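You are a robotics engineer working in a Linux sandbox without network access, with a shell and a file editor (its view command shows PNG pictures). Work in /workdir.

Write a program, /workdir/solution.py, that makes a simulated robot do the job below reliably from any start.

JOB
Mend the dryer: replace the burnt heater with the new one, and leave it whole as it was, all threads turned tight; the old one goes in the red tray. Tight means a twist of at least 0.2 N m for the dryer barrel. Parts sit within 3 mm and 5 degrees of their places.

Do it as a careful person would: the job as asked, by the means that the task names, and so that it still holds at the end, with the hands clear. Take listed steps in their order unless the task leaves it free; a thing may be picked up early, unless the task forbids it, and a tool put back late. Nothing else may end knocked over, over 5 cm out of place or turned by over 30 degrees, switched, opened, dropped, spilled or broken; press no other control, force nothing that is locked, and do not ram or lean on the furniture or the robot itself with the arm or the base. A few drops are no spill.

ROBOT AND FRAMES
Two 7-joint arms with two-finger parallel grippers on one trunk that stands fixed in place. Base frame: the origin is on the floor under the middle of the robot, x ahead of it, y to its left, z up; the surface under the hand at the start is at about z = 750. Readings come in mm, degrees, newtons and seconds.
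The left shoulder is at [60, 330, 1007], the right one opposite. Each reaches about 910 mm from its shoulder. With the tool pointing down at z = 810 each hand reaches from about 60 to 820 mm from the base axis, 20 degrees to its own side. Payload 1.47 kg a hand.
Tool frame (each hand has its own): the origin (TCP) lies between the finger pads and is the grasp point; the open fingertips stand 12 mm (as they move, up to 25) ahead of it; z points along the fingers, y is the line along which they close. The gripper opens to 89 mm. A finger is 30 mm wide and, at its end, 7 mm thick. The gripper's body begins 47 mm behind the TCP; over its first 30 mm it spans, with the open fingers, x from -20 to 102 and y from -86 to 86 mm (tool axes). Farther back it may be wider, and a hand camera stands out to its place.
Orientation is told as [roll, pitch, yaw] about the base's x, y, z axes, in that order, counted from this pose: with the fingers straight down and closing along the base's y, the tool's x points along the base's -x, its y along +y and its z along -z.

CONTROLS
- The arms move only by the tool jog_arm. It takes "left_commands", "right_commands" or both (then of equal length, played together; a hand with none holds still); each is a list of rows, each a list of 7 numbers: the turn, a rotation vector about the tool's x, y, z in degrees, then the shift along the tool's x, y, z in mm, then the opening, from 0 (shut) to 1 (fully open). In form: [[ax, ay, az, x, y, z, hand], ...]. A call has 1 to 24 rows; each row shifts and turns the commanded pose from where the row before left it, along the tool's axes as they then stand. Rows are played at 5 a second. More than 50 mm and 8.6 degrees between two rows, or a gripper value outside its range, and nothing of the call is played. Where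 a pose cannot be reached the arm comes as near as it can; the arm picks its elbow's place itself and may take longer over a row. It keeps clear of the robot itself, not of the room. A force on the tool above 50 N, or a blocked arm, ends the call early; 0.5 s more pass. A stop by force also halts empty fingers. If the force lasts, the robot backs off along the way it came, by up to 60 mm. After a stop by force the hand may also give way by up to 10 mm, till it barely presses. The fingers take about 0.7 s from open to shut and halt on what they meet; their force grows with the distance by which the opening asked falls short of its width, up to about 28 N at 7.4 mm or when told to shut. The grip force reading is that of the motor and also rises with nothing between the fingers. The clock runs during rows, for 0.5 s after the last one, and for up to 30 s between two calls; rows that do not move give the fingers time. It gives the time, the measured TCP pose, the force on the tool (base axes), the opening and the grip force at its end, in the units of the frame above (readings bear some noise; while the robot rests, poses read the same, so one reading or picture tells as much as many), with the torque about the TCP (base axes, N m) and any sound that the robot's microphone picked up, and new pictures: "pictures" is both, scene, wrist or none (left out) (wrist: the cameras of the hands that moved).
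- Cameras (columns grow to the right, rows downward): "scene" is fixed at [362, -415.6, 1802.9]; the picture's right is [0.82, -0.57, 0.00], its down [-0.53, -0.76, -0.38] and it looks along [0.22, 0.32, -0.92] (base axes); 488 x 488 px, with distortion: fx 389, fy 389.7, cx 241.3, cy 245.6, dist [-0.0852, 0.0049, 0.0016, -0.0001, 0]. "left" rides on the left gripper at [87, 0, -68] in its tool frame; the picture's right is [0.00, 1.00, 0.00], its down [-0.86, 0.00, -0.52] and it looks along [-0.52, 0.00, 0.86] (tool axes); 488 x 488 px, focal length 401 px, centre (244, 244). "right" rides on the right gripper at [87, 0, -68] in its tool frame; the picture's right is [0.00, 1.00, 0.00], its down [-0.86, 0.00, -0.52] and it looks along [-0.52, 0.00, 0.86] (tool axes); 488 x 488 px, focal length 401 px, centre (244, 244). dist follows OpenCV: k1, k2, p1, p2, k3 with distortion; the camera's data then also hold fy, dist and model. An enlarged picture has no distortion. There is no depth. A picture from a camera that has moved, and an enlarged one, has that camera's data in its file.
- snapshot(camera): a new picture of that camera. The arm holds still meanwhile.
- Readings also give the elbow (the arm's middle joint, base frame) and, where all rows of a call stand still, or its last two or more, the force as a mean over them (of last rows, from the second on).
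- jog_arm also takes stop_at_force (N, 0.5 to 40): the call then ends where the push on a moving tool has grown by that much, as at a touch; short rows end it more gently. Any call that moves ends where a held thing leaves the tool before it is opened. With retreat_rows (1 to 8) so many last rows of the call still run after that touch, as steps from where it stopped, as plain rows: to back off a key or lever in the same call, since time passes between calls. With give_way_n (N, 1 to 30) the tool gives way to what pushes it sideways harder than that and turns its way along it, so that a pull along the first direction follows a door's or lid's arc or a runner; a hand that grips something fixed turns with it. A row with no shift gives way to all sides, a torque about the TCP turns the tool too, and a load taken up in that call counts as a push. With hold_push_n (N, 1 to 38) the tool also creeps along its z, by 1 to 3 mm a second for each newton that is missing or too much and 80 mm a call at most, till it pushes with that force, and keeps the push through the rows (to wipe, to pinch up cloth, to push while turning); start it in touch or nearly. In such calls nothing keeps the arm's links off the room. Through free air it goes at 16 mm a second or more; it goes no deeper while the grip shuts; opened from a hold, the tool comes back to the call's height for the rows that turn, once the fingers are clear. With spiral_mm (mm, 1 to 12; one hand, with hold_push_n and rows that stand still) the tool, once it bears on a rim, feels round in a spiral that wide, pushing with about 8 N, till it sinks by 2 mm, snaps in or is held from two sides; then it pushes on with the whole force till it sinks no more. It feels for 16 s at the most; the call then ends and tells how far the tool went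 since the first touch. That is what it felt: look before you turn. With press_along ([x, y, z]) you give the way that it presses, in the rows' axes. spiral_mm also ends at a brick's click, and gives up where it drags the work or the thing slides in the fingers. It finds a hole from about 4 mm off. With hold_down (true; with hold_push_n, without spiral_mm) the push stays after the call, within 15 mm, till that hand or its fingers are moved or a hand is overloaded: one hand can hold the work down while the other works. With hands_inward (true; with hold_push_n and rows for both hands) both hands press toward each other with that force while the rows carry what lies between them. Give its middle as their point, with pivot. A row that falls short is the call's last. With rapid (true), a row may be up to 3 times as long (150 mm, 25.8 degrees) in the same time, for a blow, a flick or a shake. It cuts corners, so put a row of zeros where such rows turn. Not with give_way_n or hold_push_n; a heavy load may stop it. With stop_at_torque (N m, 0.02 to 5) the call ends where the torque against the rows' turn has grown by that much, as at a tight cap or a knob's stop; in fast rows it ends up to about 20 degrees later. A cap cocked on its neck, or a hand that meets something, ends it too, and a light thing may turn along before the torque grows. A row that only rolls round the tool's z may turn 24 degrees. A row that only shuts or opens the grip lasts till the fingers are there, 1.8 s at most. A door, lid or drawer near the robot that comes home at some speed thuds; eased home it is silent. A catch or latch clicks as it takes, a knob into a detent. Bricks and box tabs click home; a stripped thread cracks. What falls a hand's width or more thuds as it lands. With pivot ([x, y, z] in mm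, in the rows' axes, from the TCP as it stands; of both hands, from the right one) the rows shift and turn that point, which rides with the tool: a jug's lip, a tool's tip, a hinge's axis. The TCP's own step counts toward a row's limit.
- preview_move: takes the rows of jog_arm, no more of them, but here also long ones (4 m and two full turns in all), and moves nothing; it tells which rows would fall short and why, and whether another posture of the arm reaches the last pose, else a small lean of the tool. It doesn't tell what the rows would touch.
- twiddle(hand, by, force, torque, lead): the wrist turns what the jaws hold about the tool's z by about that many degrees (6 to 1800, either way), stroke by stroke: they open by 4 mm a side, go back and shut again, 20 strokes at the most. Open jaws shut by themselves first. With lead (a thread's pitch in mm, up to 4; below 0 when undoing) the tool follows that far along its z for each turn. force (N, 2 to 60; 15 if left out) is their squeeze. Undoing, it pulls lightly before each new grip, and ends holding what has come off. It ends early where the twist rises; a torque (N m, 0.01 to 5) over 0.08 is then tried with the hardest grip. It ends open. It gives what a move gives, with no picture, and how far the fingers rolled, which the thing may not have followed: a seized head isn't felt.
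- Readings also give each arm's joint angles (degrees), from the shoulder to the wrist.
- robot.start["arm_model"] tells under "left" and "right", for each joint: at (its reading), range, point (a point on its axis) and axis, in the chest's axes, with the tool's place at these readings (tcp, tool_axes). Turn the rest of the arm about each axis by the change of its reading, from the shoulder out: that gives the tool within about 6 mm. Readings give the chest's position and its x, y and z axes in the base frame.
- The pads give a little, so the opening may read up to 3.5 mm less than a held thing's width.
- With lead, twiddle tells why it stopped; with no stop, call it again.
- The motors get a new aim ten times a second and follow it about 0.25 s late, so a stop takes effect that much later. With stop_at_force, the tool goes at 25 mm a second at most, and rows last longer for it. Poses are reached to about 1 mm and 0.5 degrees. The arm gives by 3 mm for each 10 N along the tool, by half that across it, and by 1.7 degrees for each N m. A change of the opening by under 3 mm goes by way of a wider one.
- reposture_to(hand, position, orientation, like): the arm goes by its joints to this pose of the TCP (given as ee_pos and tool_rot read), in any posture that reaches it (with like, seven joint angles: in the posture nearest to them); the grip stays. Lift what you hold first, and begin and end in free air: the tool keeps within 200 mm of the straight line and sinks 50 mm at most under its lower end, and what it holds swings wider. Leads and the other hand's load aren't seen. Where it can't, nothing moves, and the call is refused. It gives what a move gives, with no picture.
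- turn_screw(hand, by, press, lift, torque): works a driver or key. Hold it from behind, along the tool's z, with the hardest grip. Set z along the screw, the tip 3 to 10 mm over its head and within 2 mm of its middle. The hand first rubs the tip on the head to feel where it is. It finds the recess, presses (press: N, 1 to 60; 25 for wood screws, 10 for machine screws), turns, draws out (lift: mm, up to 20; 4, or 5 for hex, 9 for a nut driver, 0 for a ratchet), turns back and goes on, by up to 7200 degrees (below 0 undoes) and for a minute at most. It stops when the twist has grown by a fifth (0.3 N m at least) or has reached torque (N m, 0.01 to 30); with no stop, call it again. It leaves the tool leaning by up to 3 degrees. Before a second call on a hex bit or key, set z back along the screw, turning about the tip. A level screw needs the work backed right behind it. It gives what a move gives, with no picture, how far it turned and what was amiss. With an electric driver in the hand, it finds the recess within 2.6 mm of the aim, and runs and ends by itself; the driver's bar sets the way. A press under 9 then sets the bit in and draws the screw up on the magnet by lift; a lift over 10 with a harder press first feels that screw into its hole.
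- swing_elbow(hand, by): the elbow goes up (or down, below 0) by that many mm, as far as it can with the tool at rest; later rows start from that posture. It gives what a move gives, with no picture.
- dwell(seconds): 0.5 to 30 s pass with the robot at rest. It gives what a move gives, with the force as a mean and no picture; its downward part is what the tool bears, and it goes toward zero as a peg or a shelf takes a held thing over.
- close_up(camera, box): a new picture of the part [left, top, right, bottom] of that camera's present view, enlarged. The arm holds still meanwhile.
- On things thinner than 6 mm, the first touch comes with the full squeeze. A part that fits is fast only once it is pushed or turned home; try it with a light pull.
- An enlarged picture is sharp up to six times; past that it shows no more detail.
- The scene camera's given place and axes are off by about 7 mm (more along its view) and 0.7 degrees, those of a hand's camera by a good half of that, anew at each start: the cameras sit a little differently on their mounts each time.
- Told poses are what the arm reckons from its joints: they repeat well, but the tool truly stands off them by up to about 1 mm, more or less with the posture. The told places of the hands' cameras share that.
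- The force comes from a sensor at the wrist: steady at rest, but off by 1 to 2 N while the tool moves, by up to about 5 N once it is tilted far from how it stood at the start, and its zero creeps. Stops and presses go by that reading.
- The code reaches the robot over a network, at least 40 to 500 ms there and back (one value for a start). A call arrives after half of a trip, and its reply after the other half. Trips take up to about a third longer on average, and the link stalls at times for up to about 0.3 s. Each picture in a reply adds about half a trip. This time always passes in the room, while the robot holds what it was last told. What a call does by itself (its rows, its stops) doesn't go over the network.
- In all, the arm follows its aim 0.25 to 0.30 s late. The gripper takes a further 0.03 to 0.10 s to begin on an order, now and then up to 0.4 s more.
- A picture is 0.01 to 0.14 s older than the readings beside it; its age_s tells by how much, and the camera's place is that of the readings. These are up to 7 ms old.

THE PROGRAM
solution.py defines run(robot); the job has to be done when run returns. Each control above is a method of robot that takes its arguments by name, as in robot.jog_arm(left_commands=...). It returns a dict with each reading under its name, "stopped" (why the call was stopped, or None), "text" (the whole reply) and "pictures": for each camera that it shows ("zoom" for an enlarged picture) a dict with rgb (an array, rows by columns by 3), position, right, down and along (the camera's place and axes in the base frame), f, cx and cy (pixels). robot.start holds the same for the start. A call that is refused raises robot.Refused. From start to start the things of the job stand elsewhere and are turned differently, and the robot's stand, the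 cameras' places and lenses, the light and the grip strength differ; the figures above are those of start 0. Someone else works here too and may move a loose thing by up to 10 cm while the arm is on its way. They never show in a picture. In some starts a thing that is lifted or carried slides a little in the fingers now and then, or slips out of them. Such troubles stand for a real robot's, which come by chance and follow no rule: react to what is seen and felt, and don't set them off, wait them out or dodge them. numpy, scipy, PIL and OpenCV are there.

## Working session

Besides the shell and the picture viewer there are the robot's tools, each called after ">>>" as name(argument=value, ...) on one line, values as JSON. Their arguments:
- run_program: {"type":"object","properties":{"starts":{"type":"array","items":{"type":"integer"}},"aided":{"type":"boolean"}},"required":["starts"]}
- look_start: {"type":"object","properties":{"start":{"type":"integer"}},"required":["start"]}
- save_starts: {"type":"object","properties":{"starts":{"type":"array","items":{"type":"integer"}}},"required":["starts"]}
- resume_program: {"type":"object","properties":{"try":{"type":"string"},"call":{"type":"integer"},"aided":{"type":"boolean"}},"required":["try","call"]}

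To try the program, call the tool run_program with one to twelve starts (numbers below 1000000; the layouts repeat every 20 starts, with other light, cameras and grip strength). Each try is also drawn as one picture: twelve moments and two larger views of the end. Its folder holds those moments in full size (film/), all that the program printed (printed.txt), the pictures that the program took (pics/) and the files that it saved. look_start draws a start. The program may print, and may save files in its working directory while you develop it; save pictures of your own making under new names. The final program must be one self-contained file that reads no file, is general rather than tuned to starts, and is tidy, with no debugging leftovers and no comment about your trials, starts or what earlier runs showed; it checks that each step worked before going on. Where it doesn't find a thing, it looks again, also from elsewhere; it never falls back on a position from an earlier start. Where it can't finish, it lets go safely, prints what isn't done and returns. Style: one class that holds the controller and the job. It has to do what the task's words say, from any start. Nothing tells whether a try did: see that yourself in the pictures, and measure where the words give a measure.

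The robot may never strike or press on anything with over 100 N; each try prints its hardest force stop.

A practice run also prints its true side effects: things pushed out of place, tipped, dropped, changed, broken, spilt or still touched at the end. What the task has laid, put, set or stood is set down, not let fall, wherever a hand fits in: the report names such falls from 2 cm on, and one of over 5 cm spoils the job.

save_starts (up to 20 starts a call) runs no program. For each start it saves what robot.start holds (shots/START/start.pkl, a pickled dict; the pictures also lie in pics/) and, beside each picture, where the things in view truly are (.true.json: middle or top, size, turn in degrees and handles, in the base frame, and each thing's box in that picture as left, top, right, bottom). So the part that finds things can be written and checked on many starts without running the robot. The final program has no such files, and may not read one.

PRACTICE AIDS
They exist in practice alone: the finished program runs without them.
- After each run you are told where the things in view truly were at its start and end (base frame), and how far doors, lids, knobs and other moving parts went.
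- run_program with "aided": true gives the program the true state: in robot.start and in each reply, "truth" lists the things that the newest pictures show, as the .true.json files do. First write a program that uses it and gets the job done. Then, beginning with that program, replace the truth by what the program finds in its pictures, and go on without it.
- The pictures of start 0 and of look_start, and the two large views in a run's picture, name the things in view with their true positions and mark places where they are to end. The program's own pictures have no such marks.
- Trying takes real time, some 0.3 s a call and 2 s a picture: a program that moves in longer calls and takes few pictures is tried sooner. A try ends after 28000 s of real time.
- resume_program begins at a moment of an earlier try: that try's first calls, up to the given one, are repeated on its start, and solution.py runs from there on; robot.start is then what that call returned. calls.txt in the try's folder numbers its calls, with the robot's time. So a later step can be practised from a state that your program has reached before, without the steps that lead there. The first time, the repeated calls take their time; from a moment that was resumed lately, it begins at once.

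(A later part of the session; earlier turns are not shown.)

```bash
cd /workdir/dev; awk '/> fit_new_heater/{f=1} f' ../runs/023_start92/log.txt | grep -v "> check_grasp\|> feel_ledge" | cut -c1-175 | sed 's/STOP stopped.*/STOP/' | awk '/< calibrate/{g=1} g' | head -100
```

```text
  < calibrate <2.7 -3.4 -3.7 0.2 -0.0 0.0> [429.8 114.6]
  > locate left new heater call 135
   > inspect left new heater <540.8 474.5 749.7 0.0 0.0 -29.7> True call 135
    .136 t274 l n24 520.0 407.9 924.6 | 0.0 -0.2 68.8 F -0.1 -0.2 0.2 M 0.03 -0.01 0.0 w 88.7 J7 -122  
    .137 t277 l n10 539.7 474.8 842.6 | 0.0 -0.1 30.0 F -0.1 0.1 0.1 M -0.01 0.01 0.0 w 88.7 J7 -176  
    ~ find_near v38 new heater <534.6 474.0 751.1 0.0 0.0 -29.8> sup 0.78 err [-0.4  0.   1.1] ttilt 0 tyaw -149.0 1.2s
  < locate new heater <534.6 474.0 751.1 0.0 0.0 -29.8> sup 0.78
  > pick left new heater <534.6 474.0 751.1 0.0 0.0 -29.8> sup 0.78 call 138
   > close_on left new heater <534.6 474.0 751.1 0.0 0.0 -29.8> sup 0.78 [6] call 138
    .139 t282 l n12 534.7 473.4 830.5 | 0.1 -0.2 0.2 F -0.2 -0.3 -0.1 M 0.04 -0.02 0.0 w 88.7 J7 -166  
    .140 t283 l n2 534.8 473.6 830.5 | 0.1 -0.2 0.3 F -0.2 -0.1 0.1 M 0.02 -0.02 0.0 w 62.1 J7 -166  
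    .141 t286 l n10 534.6 473.6 791.7 | -0.1 0.1 0.2 F -0.4 -0.2 0.0 M 0.03 -0.03 0.0 w 62.1 J7 -164  
    .142 t287 l n3 534.6 474.0 787.8 | 0.1 -0.2 0.2 F -0.1 -0.1 0.1 M 0.01 0.01 0.0 w 62.1 J7 -164  
    ~ find_held v39 new heater <534.7 473.5 751.4 -0.2 -0.2 -29.6> sup 0.69 err [-0.4 -0.4  1.4] ttilt 0 tyaw -149.0 0.9s
    .144 t290 l n3 534.6 474.0 787.8 | 0.1 -0.2 0.2 F -0.2 0.2 0.2 M -0.02 0.0 0.0 w 37.6 J7 -164  
   .145 t292 l n5 534.5 474.0 817.6 | 0.1 -0.2 0.2 F 0.3 0.1 -0.1 M -0.01 0.05 -0.01 w 37.6 J7 -166  
    ~ find_held v40 new heater <534.7 474.0 780.5 -0.3 0.0 -29.2> sup 0.84 err [-0.3  0.1  1.5] ttilt 0 tyaw -149.0 0.8s
   < grasp <0.2 0.3 -36.9 -0.4 0.2 -29.5>
  > fit_on left 814.00 1.80 call 146
   > carry_over left [6] 14.00 call 146
    .147 t298 l n19 430.5 114.3 904.6 | 0.5 0.0 59.3 F 0.0 0.0 -0.2 M 0.0 0.02 0.0 w 37.6 J7 -84  
     ~ find_held v41 new heater <430.2 115.0 867.4 -0.0 0.3 29.8> sup 0.75 err [ 0.4 -1.   3.4] ttilt 0 tyaw -90.0 0.8s
    < grasp <0.2 0.2 -36.8 -0.3 0.1 -29.5>
   < carry_over <429.8 114.6 814.0 0.0 0.0 29.9>
   .149 t301 l n7 430.4 114.2 876.6 | 0.6 0.0 59.3 F -0.4 0.4 -0.3 M -0.06 -0.04 0.0 w 37.6 J7 -90  
   .150 t302 l n3 429.2 114.3 874.2 | -0.1 -0.3 59.8 F -0.3 0.0 -0.2 M 0.0 -0.04 0.0 w 37.6 J7 -88  
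   .151 t303 l n3 430.2 113.4 873.2 | 0.6 -0.1 59.3 F -0.2 0.5 -0.1 M -0.07 -0.01 0.0 w 37.6 J7 -91  
   .152 t305 l n3 429.9 114.9 874.4 | 0.1 0.1 59.3 F -0.3 0.3 -0.4 M -0.04 -0.02 0.0 w 37.6 J7 -90  
    ~ find_held v42 new heater <429.9 115.4 837.1 -0.4 0.0 29.8> sup 0.77 err [-0.  -1.5  3.1] ttilt 0 tyaw -90.0 0.8s
   < grasp <0.2 0.3 -36.9 -0.3 0.1 -29.5>
   .154 t307 l n3 431.0 114.2 868.5 | 0.4 -0.5 59.3 F -0.3 0.3 -0.3 M -0.05 -0.04 0.0 w 37.6 J7 -92  
   .155 t308 l n3 429.6 114.4 869.3 | 0.1 0.1 59.8 F 0.0 0.1 -0.6 M 0.0 0.01 0.0 w 37.6 J7 -90  
   .156 t310 l n3 429.8 113.8 868.2 | 0.6 0.0 59.3 F 0.1 0.3 -0.4 M -0.04 0.03 0.0 w 37.6 J7 -92  
   .158 t314 l n12 429.7 113.5 854.6 | 0.2 -0.3 59.2 F 0.0 -0.5 0.2 M -0.06 0.0 0.0 w 37.6 J7 -96 STOP
    ~ find_held v43 new heater <429.7 114.5 817.6 0.2 -0.1 29.8> sup 0.76 err [-0.3 -1.6  3.6] ttilt 0 tyaw -90.0 0.8s
   < grasp <0.2 0.3 -36.9 -0.3 0.1 -29.4>
    .161 t317 l n3 430.2 113.2 854.5 | 0.2 -0.2 59.2 F -1.8 1.3 5.3 M -0.13 0.03 -0.03 w 37.6 J7 -96  
    .163 t320 l n3 429.6 113.8 854.6 | 0.1 -0.3 59.2 F 0.8 -1.5 -0.1 M -0.08 -0.05 0.0 w 37.6 J7 -96  
   < feel_ledge [-0. -1.  0.]
   .164 t321 l n3 429.4 113.8 856.2 | 0.3 -0.4 59.2 F -0.1 -0.5 -0.4 M -0.08 0.0 0.0 w 37.6 J7 -95  
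   .165 t322 l n3 429.4 113.8 856.2 | 0.3 -0.4 59.7 F 0.2 -0.1 -0.3 M -0.02 0.02 0.0 w 37.6 J7 -95  
   .166 t324 l n3 430.2 113.1 857.3 | 0.5 0.1 59.2 F -0.4 0.6 -0.2 M -0.03 0.01 -0.01 w 37.6 J7 -96  
   .167 t325 l n6 430.2 113.0 854.5 | 0.5 0.1 59.3 F -0.5 0.3 0.4 M 0.01 -0.01 0.0 w 37.6 J7 -97 STOP
    ~ find_held v44 new heater <430.0 113.4 817.4 -0.2 0.4 29.9> sup 0.75 err [ 0.1 -1.5  3.4] ttilt 1 tyaw -90.0 0.9s
   < grasp <0.1 0.3 -36.8 -0.3 0.1 -29.4>
    .170 t329 l n3 431.1 112.4 854.5 | 0.5 0.0 59.2 F -3.0 1.8 5.8 M 0.07 0.03 0.01 w 37.6 J7 -97  
    .172 t331 l n3 429.9 113.4 854.4 | 0.4 0.1 59.3 F 0.0 0.1 0.0 M -0.02 -0.01 -0.01 w 37.6 J7 -97  
   < feel_ledge [-0.3  1.   0. ]
   .173 t332 l n3 430.0 113.2 856.3 | 0.4 0.1 59.2 F -0.1 0.2 -0.5 M -0.02 0.0 0.0 w 37.6 J7 -96  
   .174 t334 l n6 430.3 113.4 854.5 | 0.0 0.3 59.8 F -0.4 0.3 0.3 M -0.02 -0.05 0.0 w 37.6 J7 -96 STOP
    ~ find_held v45 new heater <429.5 114.3 817.2 -0.5 0.1 30.4> sup 0.73 err [-0.4 -1.5  3.2] ttilt 0 tyaw -89.0 0.9s
   < grasp <0.2 0.3 -36.8 -0.2 0.1 -29.4>
    .177 t337 l n3 430.4 113.7 854.3 | -0.1 0.0 59.5 F -1.5 0.5 5.7 M 0.03 0.0 -0.03 w 37.6 J7 -96  
    .179 t340 l n3 429.5 114.1 854.5 | -0.1 0.1 59.5 F 1.1 -1.9 -0.1 M -0.1 -0.02 -0.01 w 37.6 J7 -96  
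   < feel_ledge [-0.  1.  0.]
   .180 t341 l n3 429.2 114.4 855.7 | 0.3 0.1 59.4 F 0.5 -2.4 -1.0 M -0.09 -0.02 -0.01 w 37.6 J7 -96  
   .181 t343 l n3 429.2 114.8 856.2 | 0.3 0.1 59.5 F 0.0 -2.4 -1.1 M -0.08 -0.01 -0.01 w 37.6 J7 -96  
   .182 t344 l n3 430.1 114.3 856.3 | 0.1 -0.3 59.5 F -0.5 -1.7 -0.6 M -0.12 0.01 0.0 w 37.6 J7 -95  
   .183 t345 l n6 430.2 114.1 854.4 | 0.0 0.0 59.4 F 0.2 -2.0 -0.6 M -0.15 0.04 0.0 w 37.6 J7 -96 STOP
    ~ find_held v46 new heater <430.0 114.6 817.5 -0.2 0.0 30.2> sup 0.73 err [ 0.1 -1.3  3.5] ttilt 0 tyaw -90.0 0.9s
   < grasp <0.2 0.3 -36.8 -0.2 0.0 -29.3>
    .186 t349 l n3 430.4 114.1 854.3 | 0.0 0.1 59.4 F -2.8 -2.0 5.2 M -0.12 0.06 -0.01 w 37.6 J7 -96  
    .188 t352 l n3 430.5 114.3 854.6 | 0.3 0.2 59.4 F -0.3 -3.3 0.2 M -0.15 0.0 0.0 w 37.6 J7 -97  
   < feel_ledge [-0.5 -0.9  0. ]
   .189 t353 l n3 429.8 114.1 855.7 | 0.1 -0.2 58.9 F 0.3 -2.2 -0.7 M -0.07 0.02 -0.01 w 37.6 J7 -96  
   .190 t354 l n5 430.1 113.8 854.5 | 0.1 -0.3 59.0 F 0.2 -0.8 0.3 M -0.08 0.02 0.0 w 37.6 J7 -96 STOP
    ~ find_held v47 new heater <430.2 114.3 817.4 0.1 -0.1 29.7> sup 0.75 err [ 0.2 -1.8  3.4] ttilt 0 tyaw -90.0 0.9s
   < grasp <0.2 0.3 -36.9 -0.2 0.1 -29.3>
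    .193 t358 l n3 430.1 113.7 854.5 | 0.2 -0.2 59.4 F -0.9 0.3 5.2 M -0.13 0.0 -0.02 w 37.6 J7 -96  
    .195 t360 l n3 429.7 113.9 854.5 | 0.1 -0.1 58.9 F 0.8 -1.9 -0.1 M -0.09 -0.02 0.0 w 37.6 J7 -96  
   < feel_ledge [-0. -1.  0.]
   .196 t362 l n3 430.2 113.4 856.3 | 0.2 -0.2 58.9 F 0.0 0.3 -0.5 M -0.04 0.01 -0.01 w 37.6 J7 -96  
   .197 t363 l n6 430.4 113.1 854.5 | 0.2 -0.1 59.1 F -0.5 0.6 -0.1 M -0.04 -0.01 0.0 w 37.6 J7 -97 STOP
    ~ find_held v48 new heater <430.5 113.8 817.4 -0.0 0.1 29.8> sup 0.75 err [ 0.5 -2.2  3.4] ttilt 0 tyaw -90.0 0.9s
   < grasp <0.2 0.3 -36.9 -0.2 0.1 -29.3>
    .200 t367 l n3 430.7 112.9 854.5 | 0.2 -0.1 59.0 F -2.1 1.6 5.8 M -0.01 0.09 -0.01 w 37.6 J7 -97  
    .202 t369 l n3 430.1 113.6 854.3 | 0.1 -0.1 59.1 F 0.2 0.3 0.2 M -0.04 0.02 0.0 w 37.6 J7 -97  
   < feel_ledge [-1.   0.1  0. ]
   .203 t370 l n3 430.1 113.5 856.4 | 0.6 -0.3 59.6 F 0.4 0.2 -0.4 M -0.03 0.06 0.0 w 37.6 J7 -96  
   .204 t372 l n3 429.9 113.7 856.2 | 0.2 -0.1 59.1 F 0.3 0.2 -0.2 M -0.03 0.06 -0.01 w 37.6 J7 -96  
   .205 t373 l n6 430.5 113.2 854.5 | 0.1 -0.1 59.1 F 0.1 0.3 0.5 M -0.02 0.02 0.0 w 37.6 J7 -97 STOP
    ~ find_held v49 new heater <430.5 113.7 817.3 -0.1 0.1 29.8> sup 0.76 err [ 0.5 -2.2  3.3] ttilt 0 tyaw -90.0 0.9s
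   < grasp <0.2 0.3 -36.9 -0.2 0.2 -29.3>
    .208 t377 l n3 430.5 113.3 854.4 | 0.0 -0.1 59.1 F -1.1 0.5 5.2 M -0.05 0.04 -0.01 w 37.6 J7 -97  
    .210 t379 l n3 429.9 114.0 854.4 | 0.1 -0.1 59.1 F 0.5 0.3 0.5 M -0.08 0.01 0.0 w 37.6 J7 -97  
   < feel_ledge [-0.7 -0.7  0. ]
   .211 t380 l n3 430.0 112.6 856.2 | 0.2 -0.2 59.1 F 0.1 0.8 -0.5 M 0.0 0.03 -0.01 w 37.6 J7 -96  
   .212 t382 l n6 430.3 112.7 854.4 | 0.1 -0.2 59.1 F 0.0 0.9 0.2 M -0.02 0.04 -0.01 w 37.6 J7 -97 STOP
    ~ find_held v50 new heater <430.3 113.4 817.3 -0.1 0.1 29.9> sup 0.76 err [ 0.3 -1.6  3.3] ttilt 0 tyaw -90.0 0.9s
   < grasp <0.2 0.3 -37.0 -0.2 0.2 -29.2>
    .215 t386 l n3 430.6 112.6 854.5 | 0.2 -0.1 59.0 F -2.2 1.9 5.8 M 0.0 0.07 -0.01 w 37.6 J7 -97  
    .217 t388 l n3 429.8 113.1 854.4 | 0.1 -0.1 59.5 F 0.2 0.2 0.2 M -0.05 0.04 -0.01 w 37.6 J7 -96  
   < feel_ledge [-1.   0.2  0. ]
   .218 t389 l n3 429.9 113.2 856.2 | 0.0 -0.6 59.0 F 0.2 0.5 -0.2 M -0.07 0.05 -0.01 w 37.6 J7 -96  
   .219 t391 l n6 429.8 112.8 854.4 | 0.0 -0.6 59.0 F 0.4 0.6 0.0 M -0.02 0.01 -0.01 w 37.6 J7 -96 STOP
    ~ find_held v51 new heater <429.8 113.3 817.5 0.2 -0.3 29.9> sup 0.76 err [-0.3 -1.8  3.5] ttilt 0 tyaw -90.0 0.9s
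   < grasp <0.1 0.3 -36.9 -0.2 0.2 -29.2>
    .222 t394 l n3 430.0 112.7 854.3 | 0.0 -0.4 59.1 F -1.5 1.7 5.5 M -0.08 0.12 -0.04 w 37.6 J7 -97  
    .224 t397 l n3 429.5 113.3 854.2 | 0.0 -0.6 59.0 F 0.1 0.4 0.3 M -0.05 0.0 -0.01 w 37.6 J7 -96  
   < feel_ledge [-0.9 -0.4  0. ]
```

```bash
cd /workdir/dev; awk '/> fit_new_heater/{f=1} f' ../runs/023_start92/log.txt | grep -v "^ *\.[0-9]" | cut -c1-175 | awk '/> calibrate/{g=1} g{print} /< calibrate/{g=0}' | head -70; python - <<'E'
import glob,re,numpy as np
for d in sorted(glob.glob('/workdir/runs/02[0-3]_start*')):
    L=open(d+'/log.txt').read().split('\n'); out=[]; infit=False; last=None
    for l in L:
        s=l.strip()
        if s.startswith('> fit_on'): infit=True; dep=len(l)-len(s); last=None; continue
        if infit and len(l)-len(l.lstrip())<=dep:
            infit=False
            if last: out.append(last)
        m=re.match(r'~ find_held \S+ (\S+).*err \[(.*)\]',s)
        if infit and m: last=m[1][:3]+' %4.1f %4.1f %4.1f'%tuple(map(float,m[2].split()))
    print(d[14:],' | '.join(out))
E
```

```text
  > calibrate left dryer body <430.0 115.2 814.0 0.0 0.0 -90.1> call 125
   ~ find_standing v34 dryer body <437.1 115.7 809.9 0.0 0.0 -89.7> sup 0.78  0.6s
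   ~ find_standing v34 dryer body <436.3 115.3 811.9 0.0 0.0 -89.7> sup 0.85  0.6s
   ~ find_standing v34 dryer body <435.2 114.7 814.3 0.0 0.0 -89.6> sup 0.86  0.6s
   ~ find_standing v34 dryer body <432.8 113.4 820.1 0.0 0.0 -89.7> sup 0.54  0.5s
   ~ find_standing v35 dryer body <436.7 115.4 811.3 0.0 0.0 -89.7> sup 0.77  0.5s
   ~ find_standing v35 dryer body <435.9 115.0 812.5 0.0 0.0 -89.8> sup 0.85  0.5s
   ~ find_standing v35 dryer body <434.9 114.3 814.2 0.0 0.0 -90.1> sup 0.84  0.5s
   ~ find_standing v35 dryer body <432.4 113.1 818.1 0.0 0.0 -89.7> sup 0.54  0.5s
   ~ find_standing v36 dryer body <427.3 120.8 811.6 0.0 0.0 -89.7> sup 0.82  0.5s
   ~ find_standing v36 dryer body <427.9 120.2 812.8 0.0 0.0 -89.8> sup 0.88  0.5s
   ~ find_standing v36 dryer body <428.9 119.3 814.3 0.0 0.0 -89.8> sup 0.89  0.5s
   ~ find_standing v36 dryer body <430.7 117.5 817.6 0.0 0.0 -89.8> sup 0.62  0.5s
   ~ find_standing v37 dryer body <424.4 110.8 811.7 0.0 0.0 -89.7> sup 0.91  0.5s
   ~ find_standing v37 dryer body <424.8 111.4 812.8 0.0 0.0 -89.6> sup 0.94  0.5s
   ~ find_standing v37 dryer body <425.4 112.3 814.0 0.0 0.0 -89.6> sup 0.93  0.5s
   ~ find_standing v37 dryer body <426.6 113.9 816.6 0.0 0.0 -89.5> sup 0.75  0.5s
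  < calibrate <2.7 -3.4 -3.7 0.2 -0.0 0.0> [429.8 114.6]
  > calibrate left dryer body <429.8 114.6 814.0 0.0 0.0 -90.1> call 257
   ~ find_standing v56 dryer body <431.9 115.2 809.9 0.0 0.0 -89.8> sup 0.70  0.6s
   ~ find_standing v56 dryer body <430.7 114.5 812.8 0.0 0.0 -89.8> sup 0.83  0.5s
   ~ find_standing v56 dryer body <430.1 114.1 814.4 0.0 0.0 -89.8> sup 0.84  0.5s
   ~ find_standing v56 dryer body <427.5 112.8 820.5 0.0 0.0 -89.9> sup 0.56  0.6s
   ~ find_standing v57 dryer body <431.2 115.1 812.4 0.0 0.0 -89.8> sup 0.77  0.5s
   ~ find_standing v57 dryer body <430.4 114.7 813.7 0.0 0.0 -89.8> sup 0.87  0.5s
   ~ find_standing v57 dryer body <429.7 114.2 814.7 0.0 0.0 -89.9> sup 0.88  0.5s
   ~ find_standing v57 dryer body <427.4 113.1 818.0 0.0 0.0 -89.8> sup 0.66  0.5s
   ~ find_standing v58 dryer body <429.2 115.3 812.5 0.0 0.0 -89.7> sup 0.75  0.5s
   ~ find_standing v58 dryer body <429.9 114.5 813.9 0.0 0.0 -89.7> sup 0.86  0.5s
   ~ find_standing v58 dryer body <430.4 114.0 814.9 0.0 0.0 -89.8> sup 0.88  0.5s
   ~ find_standing v58 dryer body <432.0 112.2 818.0 0.0 0.0 -89.9> sup 0.68  0.5s
   ~ find_standing v59 dryer body <429.4 113.1 812.5 0.0 0.0 -89.8> sup 0.88  0.6s
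   ~ find_standing v59 dryer body <430.0 114.0 813.9 0.0 0.0 -89.8> sup 0.93  0.6s
   ~ find_standing v59 dryer body <430.4 114.6 814.8 0.0 0.0 -89.7> sup 0.94  0.6s
   ~ find_standing v59 dryer body <431.3 116.2 817.3 0.0 0.0 -89.8> sup 0.78  0.6s
  < calibrate <2.2 -3.7 -3.4 0.1 0.2 0.1> [430.1 114.3]
  > calibrate left dryer body <430.1 114.3 814.0 0.0 0.0 -90.1> call 396
   ~ find_standing v83 dryer body <432.3 116.7 810.1 0.0 0.0 -90.4> sup 0.75  0.6s
   ~ find_standing v83 dryer body <431.3 116.2 812.6 0.0 0.0 -90.4> sup 0.84  0.7s
   ~ find_standing v83 dryer body <430.4 115.7 814.6 0.0 0.0 -90.4> sup 0.86  0.7s
   ~ find_standing v83 dryer body <428.0 114.3 820.3 0.0 0.0 -90.6> sup 0.56  0.7s
   ~ find_standing v84 dryer body <432.2 116.5 812.2 0.0 0.0 -90.4> sup 0.76  0.7s
   ~ find_standing v84 dryer body <431.3 116.0 813.7 0.0 0.0 -90.5> sup 0.86  0.6s
   ~ find_standing v84 dryer body <430.5 115.4 814.9 0.0 0.0 -90.6> sup 0.88  0.6s
   ~ find_standing v84 dryer body <428.2 114.3 818.2 0.0 0.0 -90.5> sup 0.64  0.6s
   ~ find_standing v85 dryer body <429.9 116.5 812.3 0.0 0.0 -90.4> sup 0.78  0.6s
   ~ find_standing v85 dryer body <430.6 115.8 813.6 0.0 0.0 -90.4> sup 0.87  0.6s
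   ~ find_standing v85 dryer body <431.2 115.2 814.8 0.0 0.0 -90.5> sup 0.90  0.6s
   ~ find_standing v85 dryer body <432.8 113.4 817.8 0.0 0.0 -90.5> sup 0.68  0.6s
   ~ find_standing v86 dryer body <430.2 114.7 812.1 0.0 0.0 -90.4> sup 0.89  0.6s
   ~ find_standing v86 dryer body <430.7 115.5 813.4 0.0 0.0 -90.5> sup 0.94  0.6s
   ~ find_standing v86 dryer body <431.0 116.1 814.3 0.0 0.0 -90.5> sup 0.94  0.6s
   ~ find_standing v86 dryer body <432.0 117.8 816.9 0.0 0.0 -90.5> sup 0.76  0.6s
  < calibrate <2.4 -3.9 -3.1 0.1 0.1 0.1> [430.9 115.8]
020_start12012 new -0.3  0.4  0.6 | sle -0.3  0.0  0.9 | bar  0.4 -0.7 -0.2
020_start61 new -0.3 -0.0  0.3 | sle  1.2  0.7 -0.1 | bar  1.3  0.5  0.0
020_start62 
020_start63 new -0.4  0.9  0.5 | sle  0.9  0.4  0.7 | bar  0.9  0.3  0.3
020_start64 new -0.0  0.2 -0.3 | sle -0.6  0.8  0.8 | bar -0.3  1.0 -0.2
020_start65 new  0.3 -0.8  0.6 | sle -0.1  0.3  0.7 | bar -0.0 -0.4 -0.1
020_start66 new -0.5 -0.3  0.7 | sle -0.1  0.8  0.9 | bar  0.3  0.1 -0.2
020_start67 new -0.3 -1.3  0.5 | sle  0.1 -0.6  1.0 | bar  0.6 -1.0 -0.2
020_start68 new  0.0 -0.9  0.4 | sle  0.2 -0.0  0.9 | bar  0.3  0.4 -0.4
020_start901801 
020_start906509 new  0.4 -0.1  0.1 | sle -0.1  0.2  0.8 | bar  0.4 -0.2  0.3
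020_start907510 new  0.6  1.3  0.1 | sle  0.1 -0.2  0.6 | bar  0.9 -0.3 -0.3
021_start69 new -0.3 -0.0  0.0 | sle -0.7  0.9  0.9 | bar  0.1  0.3 -0.0
021_start70 new -0.0 -0.8  0.6 | sle  0.5  0.0  0.5 | bar  0.8 -0.4 -0.2
021_start71 new -0.9 -1.3  0.4 | sle -0.1  0.7  0.5 | bar  0.1  0.9 -0.7
021_start72 new -0.3  0.1  0.6 | sle -0.6  1.2  1.3 | bar -0.2  0.0 -0.3
021_start73 new -0.2 -0.6  1.0 | sle  0.3  0.7  0.6 | bar -0.4 -0.3 -0.3
021_start74 new -0.5 -0.8  0.2 | sle  0.4  0.0  0.4 | bar  1.5 -0.8  0.2
021_start75 new -0.0 -0.4  0.0 | sle -0.0  0.5  0.9 | bar  0.3 -0.0 -0.2
021_start76 new  0.1 -0.8  0.4 | sle -0.1  0.1  0.7 | bar -0.2 -0.1  0.2
021_start77 new -0.7 -0.3  0.3 | sle -0.9  0.6  0.9 | bar -0.9  0.3  0.2
021_start78 new  0.3  0.4  0.1 | sle -0.4  0.6  0.9 | bar -0.1  0.6 -0.2
021_start79 new -0.8 -1.1  0.5 | sle -0.4 -0.1  1.1 | bar -0.3 -0.6  0.9
021_start80 new  0.1 -0.3  0.2 | sle -1.2  0.6  0.7 | bar -0.6  0.9 -0.4
022_start901500 new -0.9 -0.5  0.5 | sle -0.7  1.1  1.0 | bar  0.0  0.5 -0.5
022_start901805 
022_start902306 new -0.0  0.1  0.8 | tub  0.7  0.3  0.7
022_start902711 new -1.1  0.1  0.3 | sle -0.3  0.3  1.2 | bar  1.3  0.2 -0.1
022_start903416 
022_start903717 new -0.2  0.3  0.3 | sle -0.5 -0.4  0.8 | bar  0.1  0.3 -0.1
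022_start904218 
022_start904619 
022_start905303 new -0.6 -0.2  0.1
022_start905708 new -0.8 -0.6 -0.1
022_start906214 new -0.4  0.5  0.9 | sle -0.3  0.2  0.3 | bar  0.1  0.1  0.5
022_start906607 new -0.7 -0.4  0.2 | sle -1.1 -0.0  1.1
023_start81 new  0.3  0.1 -0.2 | sle -0.2 -0.2 -0.2 | sle -0.6  0.2  0.9 | bar -0.9 -0.8  0.0
023_start82 new  0.0 -1.2  0.5 | sle -1.1 -0.2  0.6 | bar  0.0 -0.7 -0.4
023_start83 new -0.8 -0.4  0.5 | sle -0.1 -0.1  0.8 | bar -0.6 -0.2 -0.2
023_start84 new -0.2  0.7  0.7 | sle  0.6 -0.9  0.8 | bar  1.1 -0.7 -0.4
023_start85 new -0.0 -0.1  0.2 | sle -0.6  0.1  1.0 | bar -0.6 -0.1  0.6
023_start86 new  0.1  0.7  0.5 | sle -0.2  0.4  0.6 | bar -0.0  0.1 -0.4
023_start87 new  0.8 -0.7  0.1 | sle  0.3  0.0  0.5 | bar -0.6  0.4  0.3
023_start88 new  0.2  0.5  0.0 | sle  0.4  0.6  0.7 | bar  0.1  0.2 -0.6
023_start89 new -0.4 -0.5  0.2 | sle -0.3 -0.1  0.3 | bar -0.1  0.3  0.2
023_start90 new -0.1  0.1  0.1 | sle -0.2  0.4  1.0 | bar  0.5 -0.1 -0.4
023_start91 new -0.4 -0.0  0.1 | sle -0.3  0.5  1.0 | bar  0.3 -0.4 -0.1
023_start92 new  0.2 -2.1  3.2 | new  0.6 -0.4  2.5 | new  0.4 -0.6  1.8 | sle  0.0  0.4  1.0 | bar  0.5 -0.3 -0.4
```

```bash
cd /workdir/dev; python - <<'E'
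import glob,re,numpy as np,collections
H=collections.defaultdict(list)
for d in sorted(glob.glob('/workdir/runs/01[6-9]_start*')+glob.glob('/workdir/runs/02[0-3]_start*')):
    try: L=open(d+'/log.txt').read().split('\n')
    except: continue
    infit=False; last=None
    for l in L:
        s=l.strip()
        if s.startswith('> fit_on'): infit=True; dep=len(l)-len(s); last=None; z0=float(s.split()[3]); continue
        if infit and len(l)-len(l.lstrip())<=dep:
            infit=False
            if last: H[last[0],'end'].append(round(last[1]))
        m=re.match(r'~ find_held \S+ (\S+).*<\S+ \S+ (\S+) .*err \[(.*)\]',s)
        if infit and m: last=(m[1][:3],float(m[2])-float(m[3].split()[2])-z0)
        if infit and s.startswith('> feel_ledge') and last: H[last[0],'ledge'].append(round(last[1]))
for k in sorted(H): print(k,sorted(collections.Counter(H[k]).items()))
E
awk '/> install right heat shield/{f=1} f' ../runs/023_start81/log.txt | grep -v "> check_grasp\|> feel_ledge\|< grasp" | cut -c1-175 | sed 's/STOP stopped.*/STOP/' | awk '/> fit_on/{g=1} g' | head -75
```

```text
('bar', 'end') [(0, 60), (2, 1)]
('bar', 'ledge') [(3, 8), (4, 8), (7, 27), (62, 17)]
('hea', 'end') [(0, 13), (1, 1)]
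('hea', 'ledge') [(0, 12), (12, 3)]
('new', 'end') [(0, 64), (1, 1)]
('new', 'ledge') [(0, 24), (12, 7)]
('sle', 'end') [(0, 45), (12, 1)]
('sle', 'ledge') [(12, 18)]
('tub', 'end') [(0, 1)]
 > fit_on right 817.00 1.80 call 182
  > carry_over right [2] 45.23 call 182
   .183 t406 r n24 481.6 -85.1 952.6 | 0.3 0.1 -29.9 F -0.3 -0.3 -1.3 M 0.02 -0.03 0.01 w 47.3 J7 -122  
   .184 t407 r n2 481.6 -85.1 952.4 | 0.3 0.1 -29.9 F -0.1 -0.4 -1.2 M 0.04 0.0 0.01 w 47.3 J7 -122  
    ~ find_held v49 sleeve <480.6 -84.9 921.8 0.1 0.6 -89.7> sup 0.85 err [-1.1  0.   0.3] ttilt 0 tyaw -90.0 0.4s
  < carry_over <480.2 -86.0 817.0 0.0 -0.0 -89.8>
  .186 t411 r n12 480.9 -86.3 904.4 | 0.3 -0.4 -29.9 F -0.3 -0.3 -1.3 M 0.03 -0.02 0.0 w 47.3 J7 -123  
  .187 t413 r n3 481.0 -85.4 902.3 | 0.4 -0.9 -29.9 F -0.3 -0.2 -1.5 M 0.03 -0.04 0.01 w 47.3 J7 -122  
  .188 t414 r n3 480.8 -86.4 901.1 | 0.3 -0.4 -29.9 F -0.2 -0.7 -1.2 M 0.11 -0.01 0.01 w 47.3 J7 -123  
  .189 t416 r n3 482.1 -85.9 901.8 | 0.8 -0.3 -29.9 F -0.2 -0.6 -1.2 M 0.09 -0.02 0.0 w 47.3 J7 -123  
   ~ find_held v50 sleeve <481.5 -85.5 871.1 0.4 0.1 -89.7> sup 0.86 err [-0.5 -0.7  0.6] ttilt 1 tyaw -90.0 0.4s
  .191 t418 r n3 480.1 -86.0 896.8 | 0.4 -0.9 -29.9 F -0.1 -0.8 -1.1 M 0.12 0.0 0.01 w 47.3 J7 -122  
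  .192 t420 r n3 481.5 -85.3 896.7 | 0.4 -0.9 -29.9 F 0.0 -0.4 -1.5 M 0.06 0.02 0.02 w 47.3 J7 -122  
  .193 t422 r n3 481.3 -86.0 896.5 | 0.3 -0.4 -30.4 F -0.1 -0.4 -1.4 M 0.05 0.01 0.01 w 47.3 J7 -122  
  .195 t428 r n24 481.9 -85.8 860.2 | 0.7 -0.3 -29.9 F -0.2 -0.7 -0.8 M 0.09 0.0 0.01 w 47.3 J7 -126 STOP
   ~ find_held v51 sleeve <481.3 -85.2 829.7 0.3 -0.1 -89.7> sup 0.78 err [-0.7 -0.4  0.2] ttilt 0 tyaw -90.0 0.4s
   .198 t432 r n3 482.0 -85.6 860.1 | 0.6 -0.2 -29.9 F -1.3 -1.5 3.0 M 0.03 0.13 0.02 w 47.3 J7 -126  
   .200 t435 r n3 481.6 -86.3 860.3 | 0.7 -0.7 -29.9 F -0.3 -0.6 -0.8 M 0.04 0.04 0.01 w 47.3 J7 -125  
  < feel_ledge [-1.  -0.2  0. ]
  .201 t437 r n3 480.9 -85.0 862.6 | 0.6 -0.2 -29.9 F -0.2 -0.5 -1.6 M 0.06 -0.03 0.01 w 47.3 J7 -125  
  .202 t438 r n3 481.9 -85.3 861.2 | 0.2 -0.8 -29.9 F -0.2 -0.4 -1.6 M 0.05 0.01 0.02 w 47.3 J7 -125  
  .203 t440 r n10 481.7 -85.2 860.4 | 0.2 -0.8 -29.9 F -0.3 -0.8 -0.7 M 0.1 -0.01 0.02 w 47.3 J7 -125 STOP
   ~ find_held v52 sleeve <481.5 -85.3 829.5 -0.4 -0.1 -89.7> sup 0.77 err [-0.6 -0.1  0. ] ttilt 1 tyaw -90.0 0.4s
   .206 t444 r n3 481.7 -85.2 860.3 | 0.2 -0.7 -29.9 F -1.6 -1.6 3.0 M 0.11 0.08 0.03 w 47.3 J7 -125  
   .208 t447 r n3 481.6 -85.9 860.4 | 0.2 -0.8 -29.9 F -0.2 -0.6 -0.7 M 0.11 0.01 0.01 w 47.3 J7 -125  
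  < feel_ledge [-0.9  0.3  0. ]
  .209 t448 r n3 481.7 -84.9 862.4 | 0.7 -0.7 -30.4 F -1.1 -1.1 -1.7 M 0.08 0.0 0.01 w 47.3 J7 -124  
  .210 t450 r n10 481.6 -84.9 860.5 | 0.7 -0.7 -30.4 F -0.3 -1.0 -0.9 M 0.1 0.01 0.01 w 47.3 J7 -125 STOP
   ~ find_held v53 sleeve <481.3 -84.8 829.5 0.2 -0.1 -90.1> sup 0.83 err [-0.8 -0.9 -0. ] ttilt 1 tyaw -91.0 0.3s
   .213 t454 r n3 481.7 -84.8 860.4 | 0.6 -0.6 -30.4 F -1.6 -1.6 3.0 M 0.03 0.1 0.01 w 47.3 J7 -125  
   .215 t456 r n3 481.6 -84.9 860.5 | 0.7 -0.7 -30.4 F -0.4 -1.0 -0.6 M 0.12 -0.01 0.01 w 47.3 J7 -124  
  < feel_ledge [-0.9 -0.4  0. ]
  .216 t458 r n3 481.6 -84.9 862.0 | 0.7 -0.7 -29.9 F 0.0 -0.7 -1.3 M 0.09 0.01 0.01 w 47.3 J7 -125  
  .217 t460 r n10 481.6 -84.7 860.4 | 0.6 -0.7 -29.9 F -0.3 -1.0 -0.6 M 0.1 -0.04 0.02 w 47.3 J7 -125 STOP
   ~ find_held v54 sleeve <481.3 -84.8 829.4 -0.2 0.2 -89.6> sup 0.80 err [-0.6 -0.7 -0.1] ttilt 0 tyaw -90.0 0.4s
   .220 t464 r n3 481.8 -84.5 860.3 | 0.1 -0.6 -29.9 F -1.7 -1.2 2.8 M 0.06 0.03 0.02 w 47.3 J7 -125  
   .222 t466 r n3 481.8 -84.5 860.3 | 0.1 -0.7 -29.9 F -0.5 -0.9 -0.8 M 0.1 -0.04 0.02 w 47.3 J7 -125  
  < feel_ledge [-1.   0.2  0. ]
  .223 t468 r n3 480.3 -85.3 862.2 | 0.6 -0.6 -29.9 F -0.4 -0.7 -1.4 M 0.09 -0.03 0.0 w 47.3 J7 -125  
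  .224 t470 r n3 481.4 -84.5 861.9 | 0.2 -1.2 -30.4 F -1.2 -0.9 -1.5 M 0.13 -0.08 0.02 w 47.3 J7 -124  
  .225 t471 r n10 481.6 -84.5 860.4 | 0.2 -1.2 -30.4 F -0.7 -1.1 -1.1 M 0.12 -0.03 0.02 w 47.3 J7 -124 STOP
   ~ find_held v55 sleeve <481.3 -84.6 829.5 -0.4 -0.1 -90.1> sup 0.78 err [-0.7 -0.4 -0. ] ttilt 1 tyaw -91.0 0.4s
   .228 t475 r n3 481.7 -84.6 860.3 | 0.5 -0.9 -30.3 F -1.1 -1.6 2.4 M 0.05 0.08 0.0 w 47.3 J7 -124  
   .230 t478 r n3 481.6 -84.3 860.4 | 0.0 -1.3 -30.3 F -0.6 -0.5 -0.4 M 0.11 0.02 -0.01 w 47.3 J7 -123  
  < feel_ledge [-1.   0.2  0. ]
  .231 t479 r n3 481.7 -84.6 862.3 | 0.5 -1.2 -30.3 F -0.8 -1.3 -1.6 M 0.17 -0.06 0.01 w 47.3 J7 -124  
  .232 t481 r n10 481.7 -84.6 860.3 | 0.5 -1.2 -30.3 F -0.7 -1.1 -0.7 M 0.12 -0.05 0.02 w 47.3 J7 -124 STOP
   ~ find_held v56 sleeve <481.4 -84.7 829.8 -0.1 -0.4 -89.9> sup 0.77 err [-0.8 -0.6  0.3] ttilt 1 tyaw -91.0 0.4s
   .235 t485 r n3 481.8 -84.5 860.2 | 0.5 -1.1 -30.3 F -1.8 -1.6 3.0 M 0.06 0.07 0.01 w 47.3 J7 -124  
   .237 t488 r n3 481.8 -84.5 860.3 | 0.5 -1.2 -30.3 F -0.4 -0.7 -0.7 M 0.09 -0.03 0.01 w 47.3 J7 -124  
  < feel_ledge [-1.   0.1  0. ]
  .238 t489 r n3 480.8 -84.1 862.3 | 0.4 -0.7 -29.8 F -0.2 -0.8 -1.2 M 0.11 -0.03 0.01 w 47.3 J7 -125  
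  .239 t491 r n3 481.8 -84.6 862.0 | 0.4 -0.7 -30.3 F -0.5 -0.9 -1.4 M 0.13 -0.06 0.0 w 47.3 J7 -124  
  .240 t493 r n10 482.0 -84.6 860.0 | 0.4 -0.7 -30.3 F 0.1 -1.1 -0.8 M 0.12 0.07 0.0 w 47.3 J7 -124 STOP
   ~ find_held v57 sleeve <481.6 -84.5 829.4 0.1 0.2 -89.9> sup 0.82 err [-0.3 -0.6 -0.1] ttilt 0 tyaw -91.0 0.4s
   .243 t496 r n3 482.1 -84.5 860.0 | 0.3 -0.6 -30.3 F -1.2 -1.7 2.8 M 0.05 0.15 0.0 w 47.3 J7 -124  
   .245 t499 r n3 482.1 -84.6 860.0 | 0.4 -0.7 -30.3 F -0.1 -1.2 -1.0 M 0.15 0.03 0.0 w 47.3 J7 -124  
  < feel_ledge [-1.  -0.1  0. ]
  .246 t501 r n3 481.1 -84.3 861.9 | 0.5 -1.2 -30.3 F -0.4 -0.8 -1.4 M 0.12 -0.05 0.01 w 47.3 J7 -124  
  .247 t502 r n3 481.1 -84.3 861.9 | 0.5 -1.2 -30.3 F -0.4 -0.8 -1.7 M 0.12 -0.05 0.01 w 47.3 J7 -124  
  .248 t504 r n3 482.1 -84.6 862.0 | 0.4 -0.7 -30.3 F -0.3 -1.0 -1.5 M 0.14 -0.01 -0.01 w 47.3 J7 -124  
  .249 t506 r n10 482.1 -84.6 860.3 | 0.4 -0.7 -30.3 F -0.4 -1.1 -0.7 M 0.12 0.01 0.01 w 47.3 J7 -124 STOP
   ~ find_held v58 sleeve <481.8 -84.6 829.3 0.1 0.3 -89.9> sup 0.81 err [-0.1 -0.6 -0.2] ttilt 0 tyaw -91.0 0.5s
   .252 t510 r n3 482.2 -84.6 860.2 | 0.3 -0.6 -30.3 F -1.7 -1.6 3.1 M 0.02 0.09 0.01 w 47.3 J7 -124  
   .254 t513 r n3 482.2 -84.6 860.3 | 0.4 -0.7 -30.3 F -0.5 -0.9 -0.5 M 0.09 -0.02 0.0 w 47.3 J7 -124  
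  < feel_ledge [-0.9 -0.3  0. ]
  .255 t514 r n3 481.9 -84.7 862.2 | 0.4 -1.2 -29.8 F -0.6 -0.8 -1.3 M 0.11 -0.01 0.0 w 47.3 J7 -124  
  .256 t516 r n10 481.9 -84.8 860.4 | 0.4 -1.1 -29.8 F -0.4 -1.0 -0.7 M 0.13 -0.02 0.01 w 47.3 J7 -124 STOP
   ~ find_held v59 sleeve <481.7 -84.6 829.5 -0.0 -0.1 -89.3> sup 0.80 err [-0.4 -0.6 -0. ] ttilt 1 tyaw -90.0 0.5s
   .259 t520 r n3 482.0 -84.8 860.3 | 0.4 -1.0 -29.8 F -1.7 -1.7 2.8 M 0.07 0.09 0.01 w 47.3 J7 -124  
   .261 t523 r n3 481.4 -84.7 860.2 | 0.4 -1.2 -29.8 F -0.6 -0.5 -1.5 M 0.09 -0.02 -0.01 w 47.3 J7 -124  
  < feel_ledge [-1.  0.  0.]
  .262 t524 r n3 481.1 -84.4 862.2 | 0.4 -1.1 -30.6 F -0.4 -0.7 -1.3 M 0.1 -0.04 0.0 w 47.3 J7 -123  
  .263 t526 r n3 482.1 -84.8 861.9 | 0.4 -1.1 -30.1 F -0.7 -0.6 -1.4 M 0.09 0.0 0.01 w 47.3 J7 -124  
  .264 t527 r n3 481.2 -84.6 861.9 | 0.4 -1.1 -30.1 F -0.2 -0.6 -1.3 M 0.09 0.0 0.0 w 47.3 J7 -124  
```

```bash
cd /workdir/dev; grep "> inspect\|< locate\|^! " ../runs/022_start902306/log.txt | cut -c1-140 | tail -32; grep "find_near.*grille" ../runs/022_start902306/log.txt | awk '{for(i=1;i<=NF;i++) if($i=="sup" && $(i+1)>0.55) print}' | cut -c1-120 | head -20;  grep "> inspect\|< locate\|^! " ../runs/022_start903416/log.txt | cut -c1-140 | tail -8
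```

```text
  > inspect right tube <480.9 65.2 816.8 0.0 0.0 5.1> False call 267
 < locate tube <480.7 65.1 816.9 0.0 0.0 5.1> sup 0.89
   > inspect right grille <303.9 -289.9 773.7 23.5 -86.6 105.2> True call 280
   > inspect right grille <262.7 -260.7 773.4 -23.9 86.8 -59.6> True call 282
   > inspect right grille <294.2 -273.1 773.8 25.7 -86.2 -148.4> True call 295
   > inspect right grille <295.7 -278.0 772.4 25.7 -86.2 -118.4> True call 297
   > inspect right grille <461.7 93.7 773.0 -93.0 -0.4 90.2> True call 311
   > inspect right grille <723.5 2.3 774.4 85.6 -27.5 -107.8> True call 319
   > inspect right grille <303.1 -401.8 772.8 -0.1 -91.5 180.0> True call 333
   > inspect right grille <313.7 -198.3 773.0 0.9 -93.0 -149.5> True call 335
   > inspect right grille <295.1 -197.8 774.0 19.3 -87.5 177.4> True call 349
   > inspect right grille <293.9 -193.0 772.8 19.2 -87.9 177.3> True call 351
   > inspect right grille <404.1 -227.4 772.0 -89.9 1.1 149.3> True call 364
   > inspect right grille <299.6 -362.2 772.4 40.2 -81.1 -123.5> True call 366
  < locate grille <274.8 -378.4 769.2 -37.1 82.0 24.4> sup 0.83
   > inspect right grille <274.8 -378.4 769.2 -37.1 82.0 24.4> True call 370
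   > inspect right grille <430.4 -215.8 772.7 -82.1 -36.7 24.1> True call 390
   > inspect right grille <293.3 -389.1 772.7 52.8 -73.8 -159.2> True call 398
   > inspect right grille <274.1 -419.2 773.2 -52.5 73.1 50.7> True call 419
   > inspect right grille <292.1 -389.1 772.7 53.2 -73.5 -159.0> True call 427
   > inspect right grille <224.2 -149.1 773.1 -90.9 -0.4 135.2> True call 448
   > inspect right grille <293.2 -313.3 772.3 32.6 -84.6 157.2> True call 450
   > inspect right grille <289.7 -685.5 773.5 25.7 -86.3 -88.4> True call 464
   > inspect right grille <269.7 -730.0 773.5 -25.9 86.2 1.7> True call 466
   > inspect right grille <296.0 -319.0 773.8 32.5 -84.5 124.7> True call 480
   > inspect right grille <233.6 -149.5 774.3 -88.9 -0.8 105.2> True call 482
   > inspect right grille <288.7 -684.2 773.3 25.9 -86.2 -88.3> True call 496
   > inspect right grille <312.4 -762.8 772.2 25.8 -86.3 -88.3> True call 498
   > inspect right grille <295.8 -245.2 773.2 22.4 -87.1 -90.6> True call 512
   > inspect right grille <262.1 -242.0 773.1 -22.4 87.2 -15.6> True call 514
   > inspect right grille <510.7 -934.6 773.8 60.8 -66.3 -92.5> True call 528
! install LookupError('the right arm fell short of its goal')
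   ~ find_near v87 grille <288.8 -238.3 773.2 24.2 -87.3 -149.6> sup 0.77 err [-67.9  -3.5 765.1] ttilt 0 tyaw -141.0 13
   ~ find_near v88 grille <264.6 -271.1 773.4 -24.2 86.7 -59.4> sup 0.86 err [-76.6 -32.  765.4] ttilt 0 tyaw -141.0 13.
   ~ find_near v89 grille <301.1 -283.1 774.8 24.1 -86.7 105.5> sup 0.88 err [-55.6 -48.3 766.8] ttilt 0 tyaw -141.0 13.
   ~ find_near v90 grille <262.4 -263.0 773.1 -24.2 86.7 -29.4> sup 0.85 err [-78.9 -23.9 765.1] ttilt 0 tyaw -141.0 14.
   ~ find_near v91 grille <378.3 -229.2 773.1 -62.8 64.6 44.2> sup 0.81 err [ 35.   13.4 765.1] ttilt 0 tyaw -141.0 14.3
   ~ find_near v99 grille <285.1 -242.6 772.0 26.8 -86.7 -177.7> sup 0.73 err [-71.5  -8.  763.9] ttilt 0 tyaw -141.0 13
   ~ find_near v100 grille <302.4 -301.2 772.5 25.9 -86.2 -133.3> sup 0.82 err [-54.2 -66.5 764.5] ttilt 0 tyaw -141.0 1
   ~ find_near v101 grille <294.3 -273.4 773.9 26.9 -86.4 121.5> sup 0.85 err [-62.3 -38.8 765.8] ttilt 0 tyaw -141.0 12
   ~ find_near v102 grille <156.1 -247.6 773.3 -0.1 95.3 -74.9> sup 0.88 err [-184.9  -10.6  764.5] ttilt 0 tyaw -141.0 
   ~ find_near v103 grille <295.9 -279.5 773.8 25.9 -86.2 166.7> sup 0.89 err [-60.8 -44.8 765.8] ttilt 0 tyaw -141.0 12
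   ~ find_near v111 grille <290.2 -239.3 772.6 24.0 -87.7 -105.1> sup 0.72 err [-66.5  -4.4 764.5] ttilt 0 tyaw -141.0 1
   ~ find_near v112 grille <263.8 -264.5 773.3 -23.9 86.8 -29.6> sup 0.85 err [-77.5 -25.4 765.3] ttilt 0 tyaw -141.0 14
   ~ find_near v113 grille <262.7 -260.7 773.4 -23.9 86.8 -59.6> sup 0.86 err [-78.6 -21.5 765.4] ttilt 0 tyaw -141.0 14
   ~ find_near v114 grille <383.9 -235.2 772.9 -61.5 65.3 118.3> sup 0.70 err [ 40.8   7.3 765. ] ttilt 0 tyaw -141.0 15
   ~ find_near v115 grille <303.9 -289.9 773.7 23.5 -86.6 105.2> sup 0.87 err [-52.8 -55.  765.7] ttilt 0 tyaw -141.0 14
   ~ find_near v123 grille <286.4 -246.0 771.8 26.4 -86.9 -133.2> sup 0.72 err [-70.2 -11.3 763.6] ttilt 0 tyaw -141.0 1
   ~ find_near v124 grille <299.6 -290.8 772.8 25.2 -86.0 -163.7> sup 0.87 err [-57.1 -56.  764.9] ttilt 0 tyaw -141.0 1
   ~ find_near v125 grille <294.2 -273.1 773.8 25.7 -86.2 -148.4> sup 0.90 err [-62.5 -38.3 765.8] ttilt 0 tyaw -141.0 1
   ~ find_near v126 grille <397.3 -202.1 773.1 64.4 -62.8 135.7> sup 0.83 err [ 42.7  29.1 765.1] ttilt 0 tyaw -141.0 12
   ~ find_near v127 grille <295.7 -278.0 772.4 25.7 -86.2 -118.4> sup 0.90 err [-61.  -43.3 764.4] ttilt 0 tyaw -141.0 1
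! discard_burnt_heater LookupError('the right arm fell short of its goal')
  > inspect right burnt heater <446.0 -223.3 773.5 0.5 -95.3 -179.4> True call 220
  > inspect right burnt heater <468.1 -422.3 774.0 4.4 -97.1 151.5> True call 222
  > inspect right burnt heater <682.6 -161.6 757.7 -14.8 -17.1 -29.1> True call 230
  > inspect right burnt heater <448.3 -519.4 772.9 -1.2 -96.0 -168.1> True call 273
  > inspect right burnt heater <682.2 -170.7 749.8 3.8 1.3 -28.6> True call 288
  > inspect right burnt heater <795.5 14.5 772.1 -93.1 8.5 101.4> True call 290
! discard_burnt_heater RuntimeError('the burnt heater is nowhere to be seen')
```

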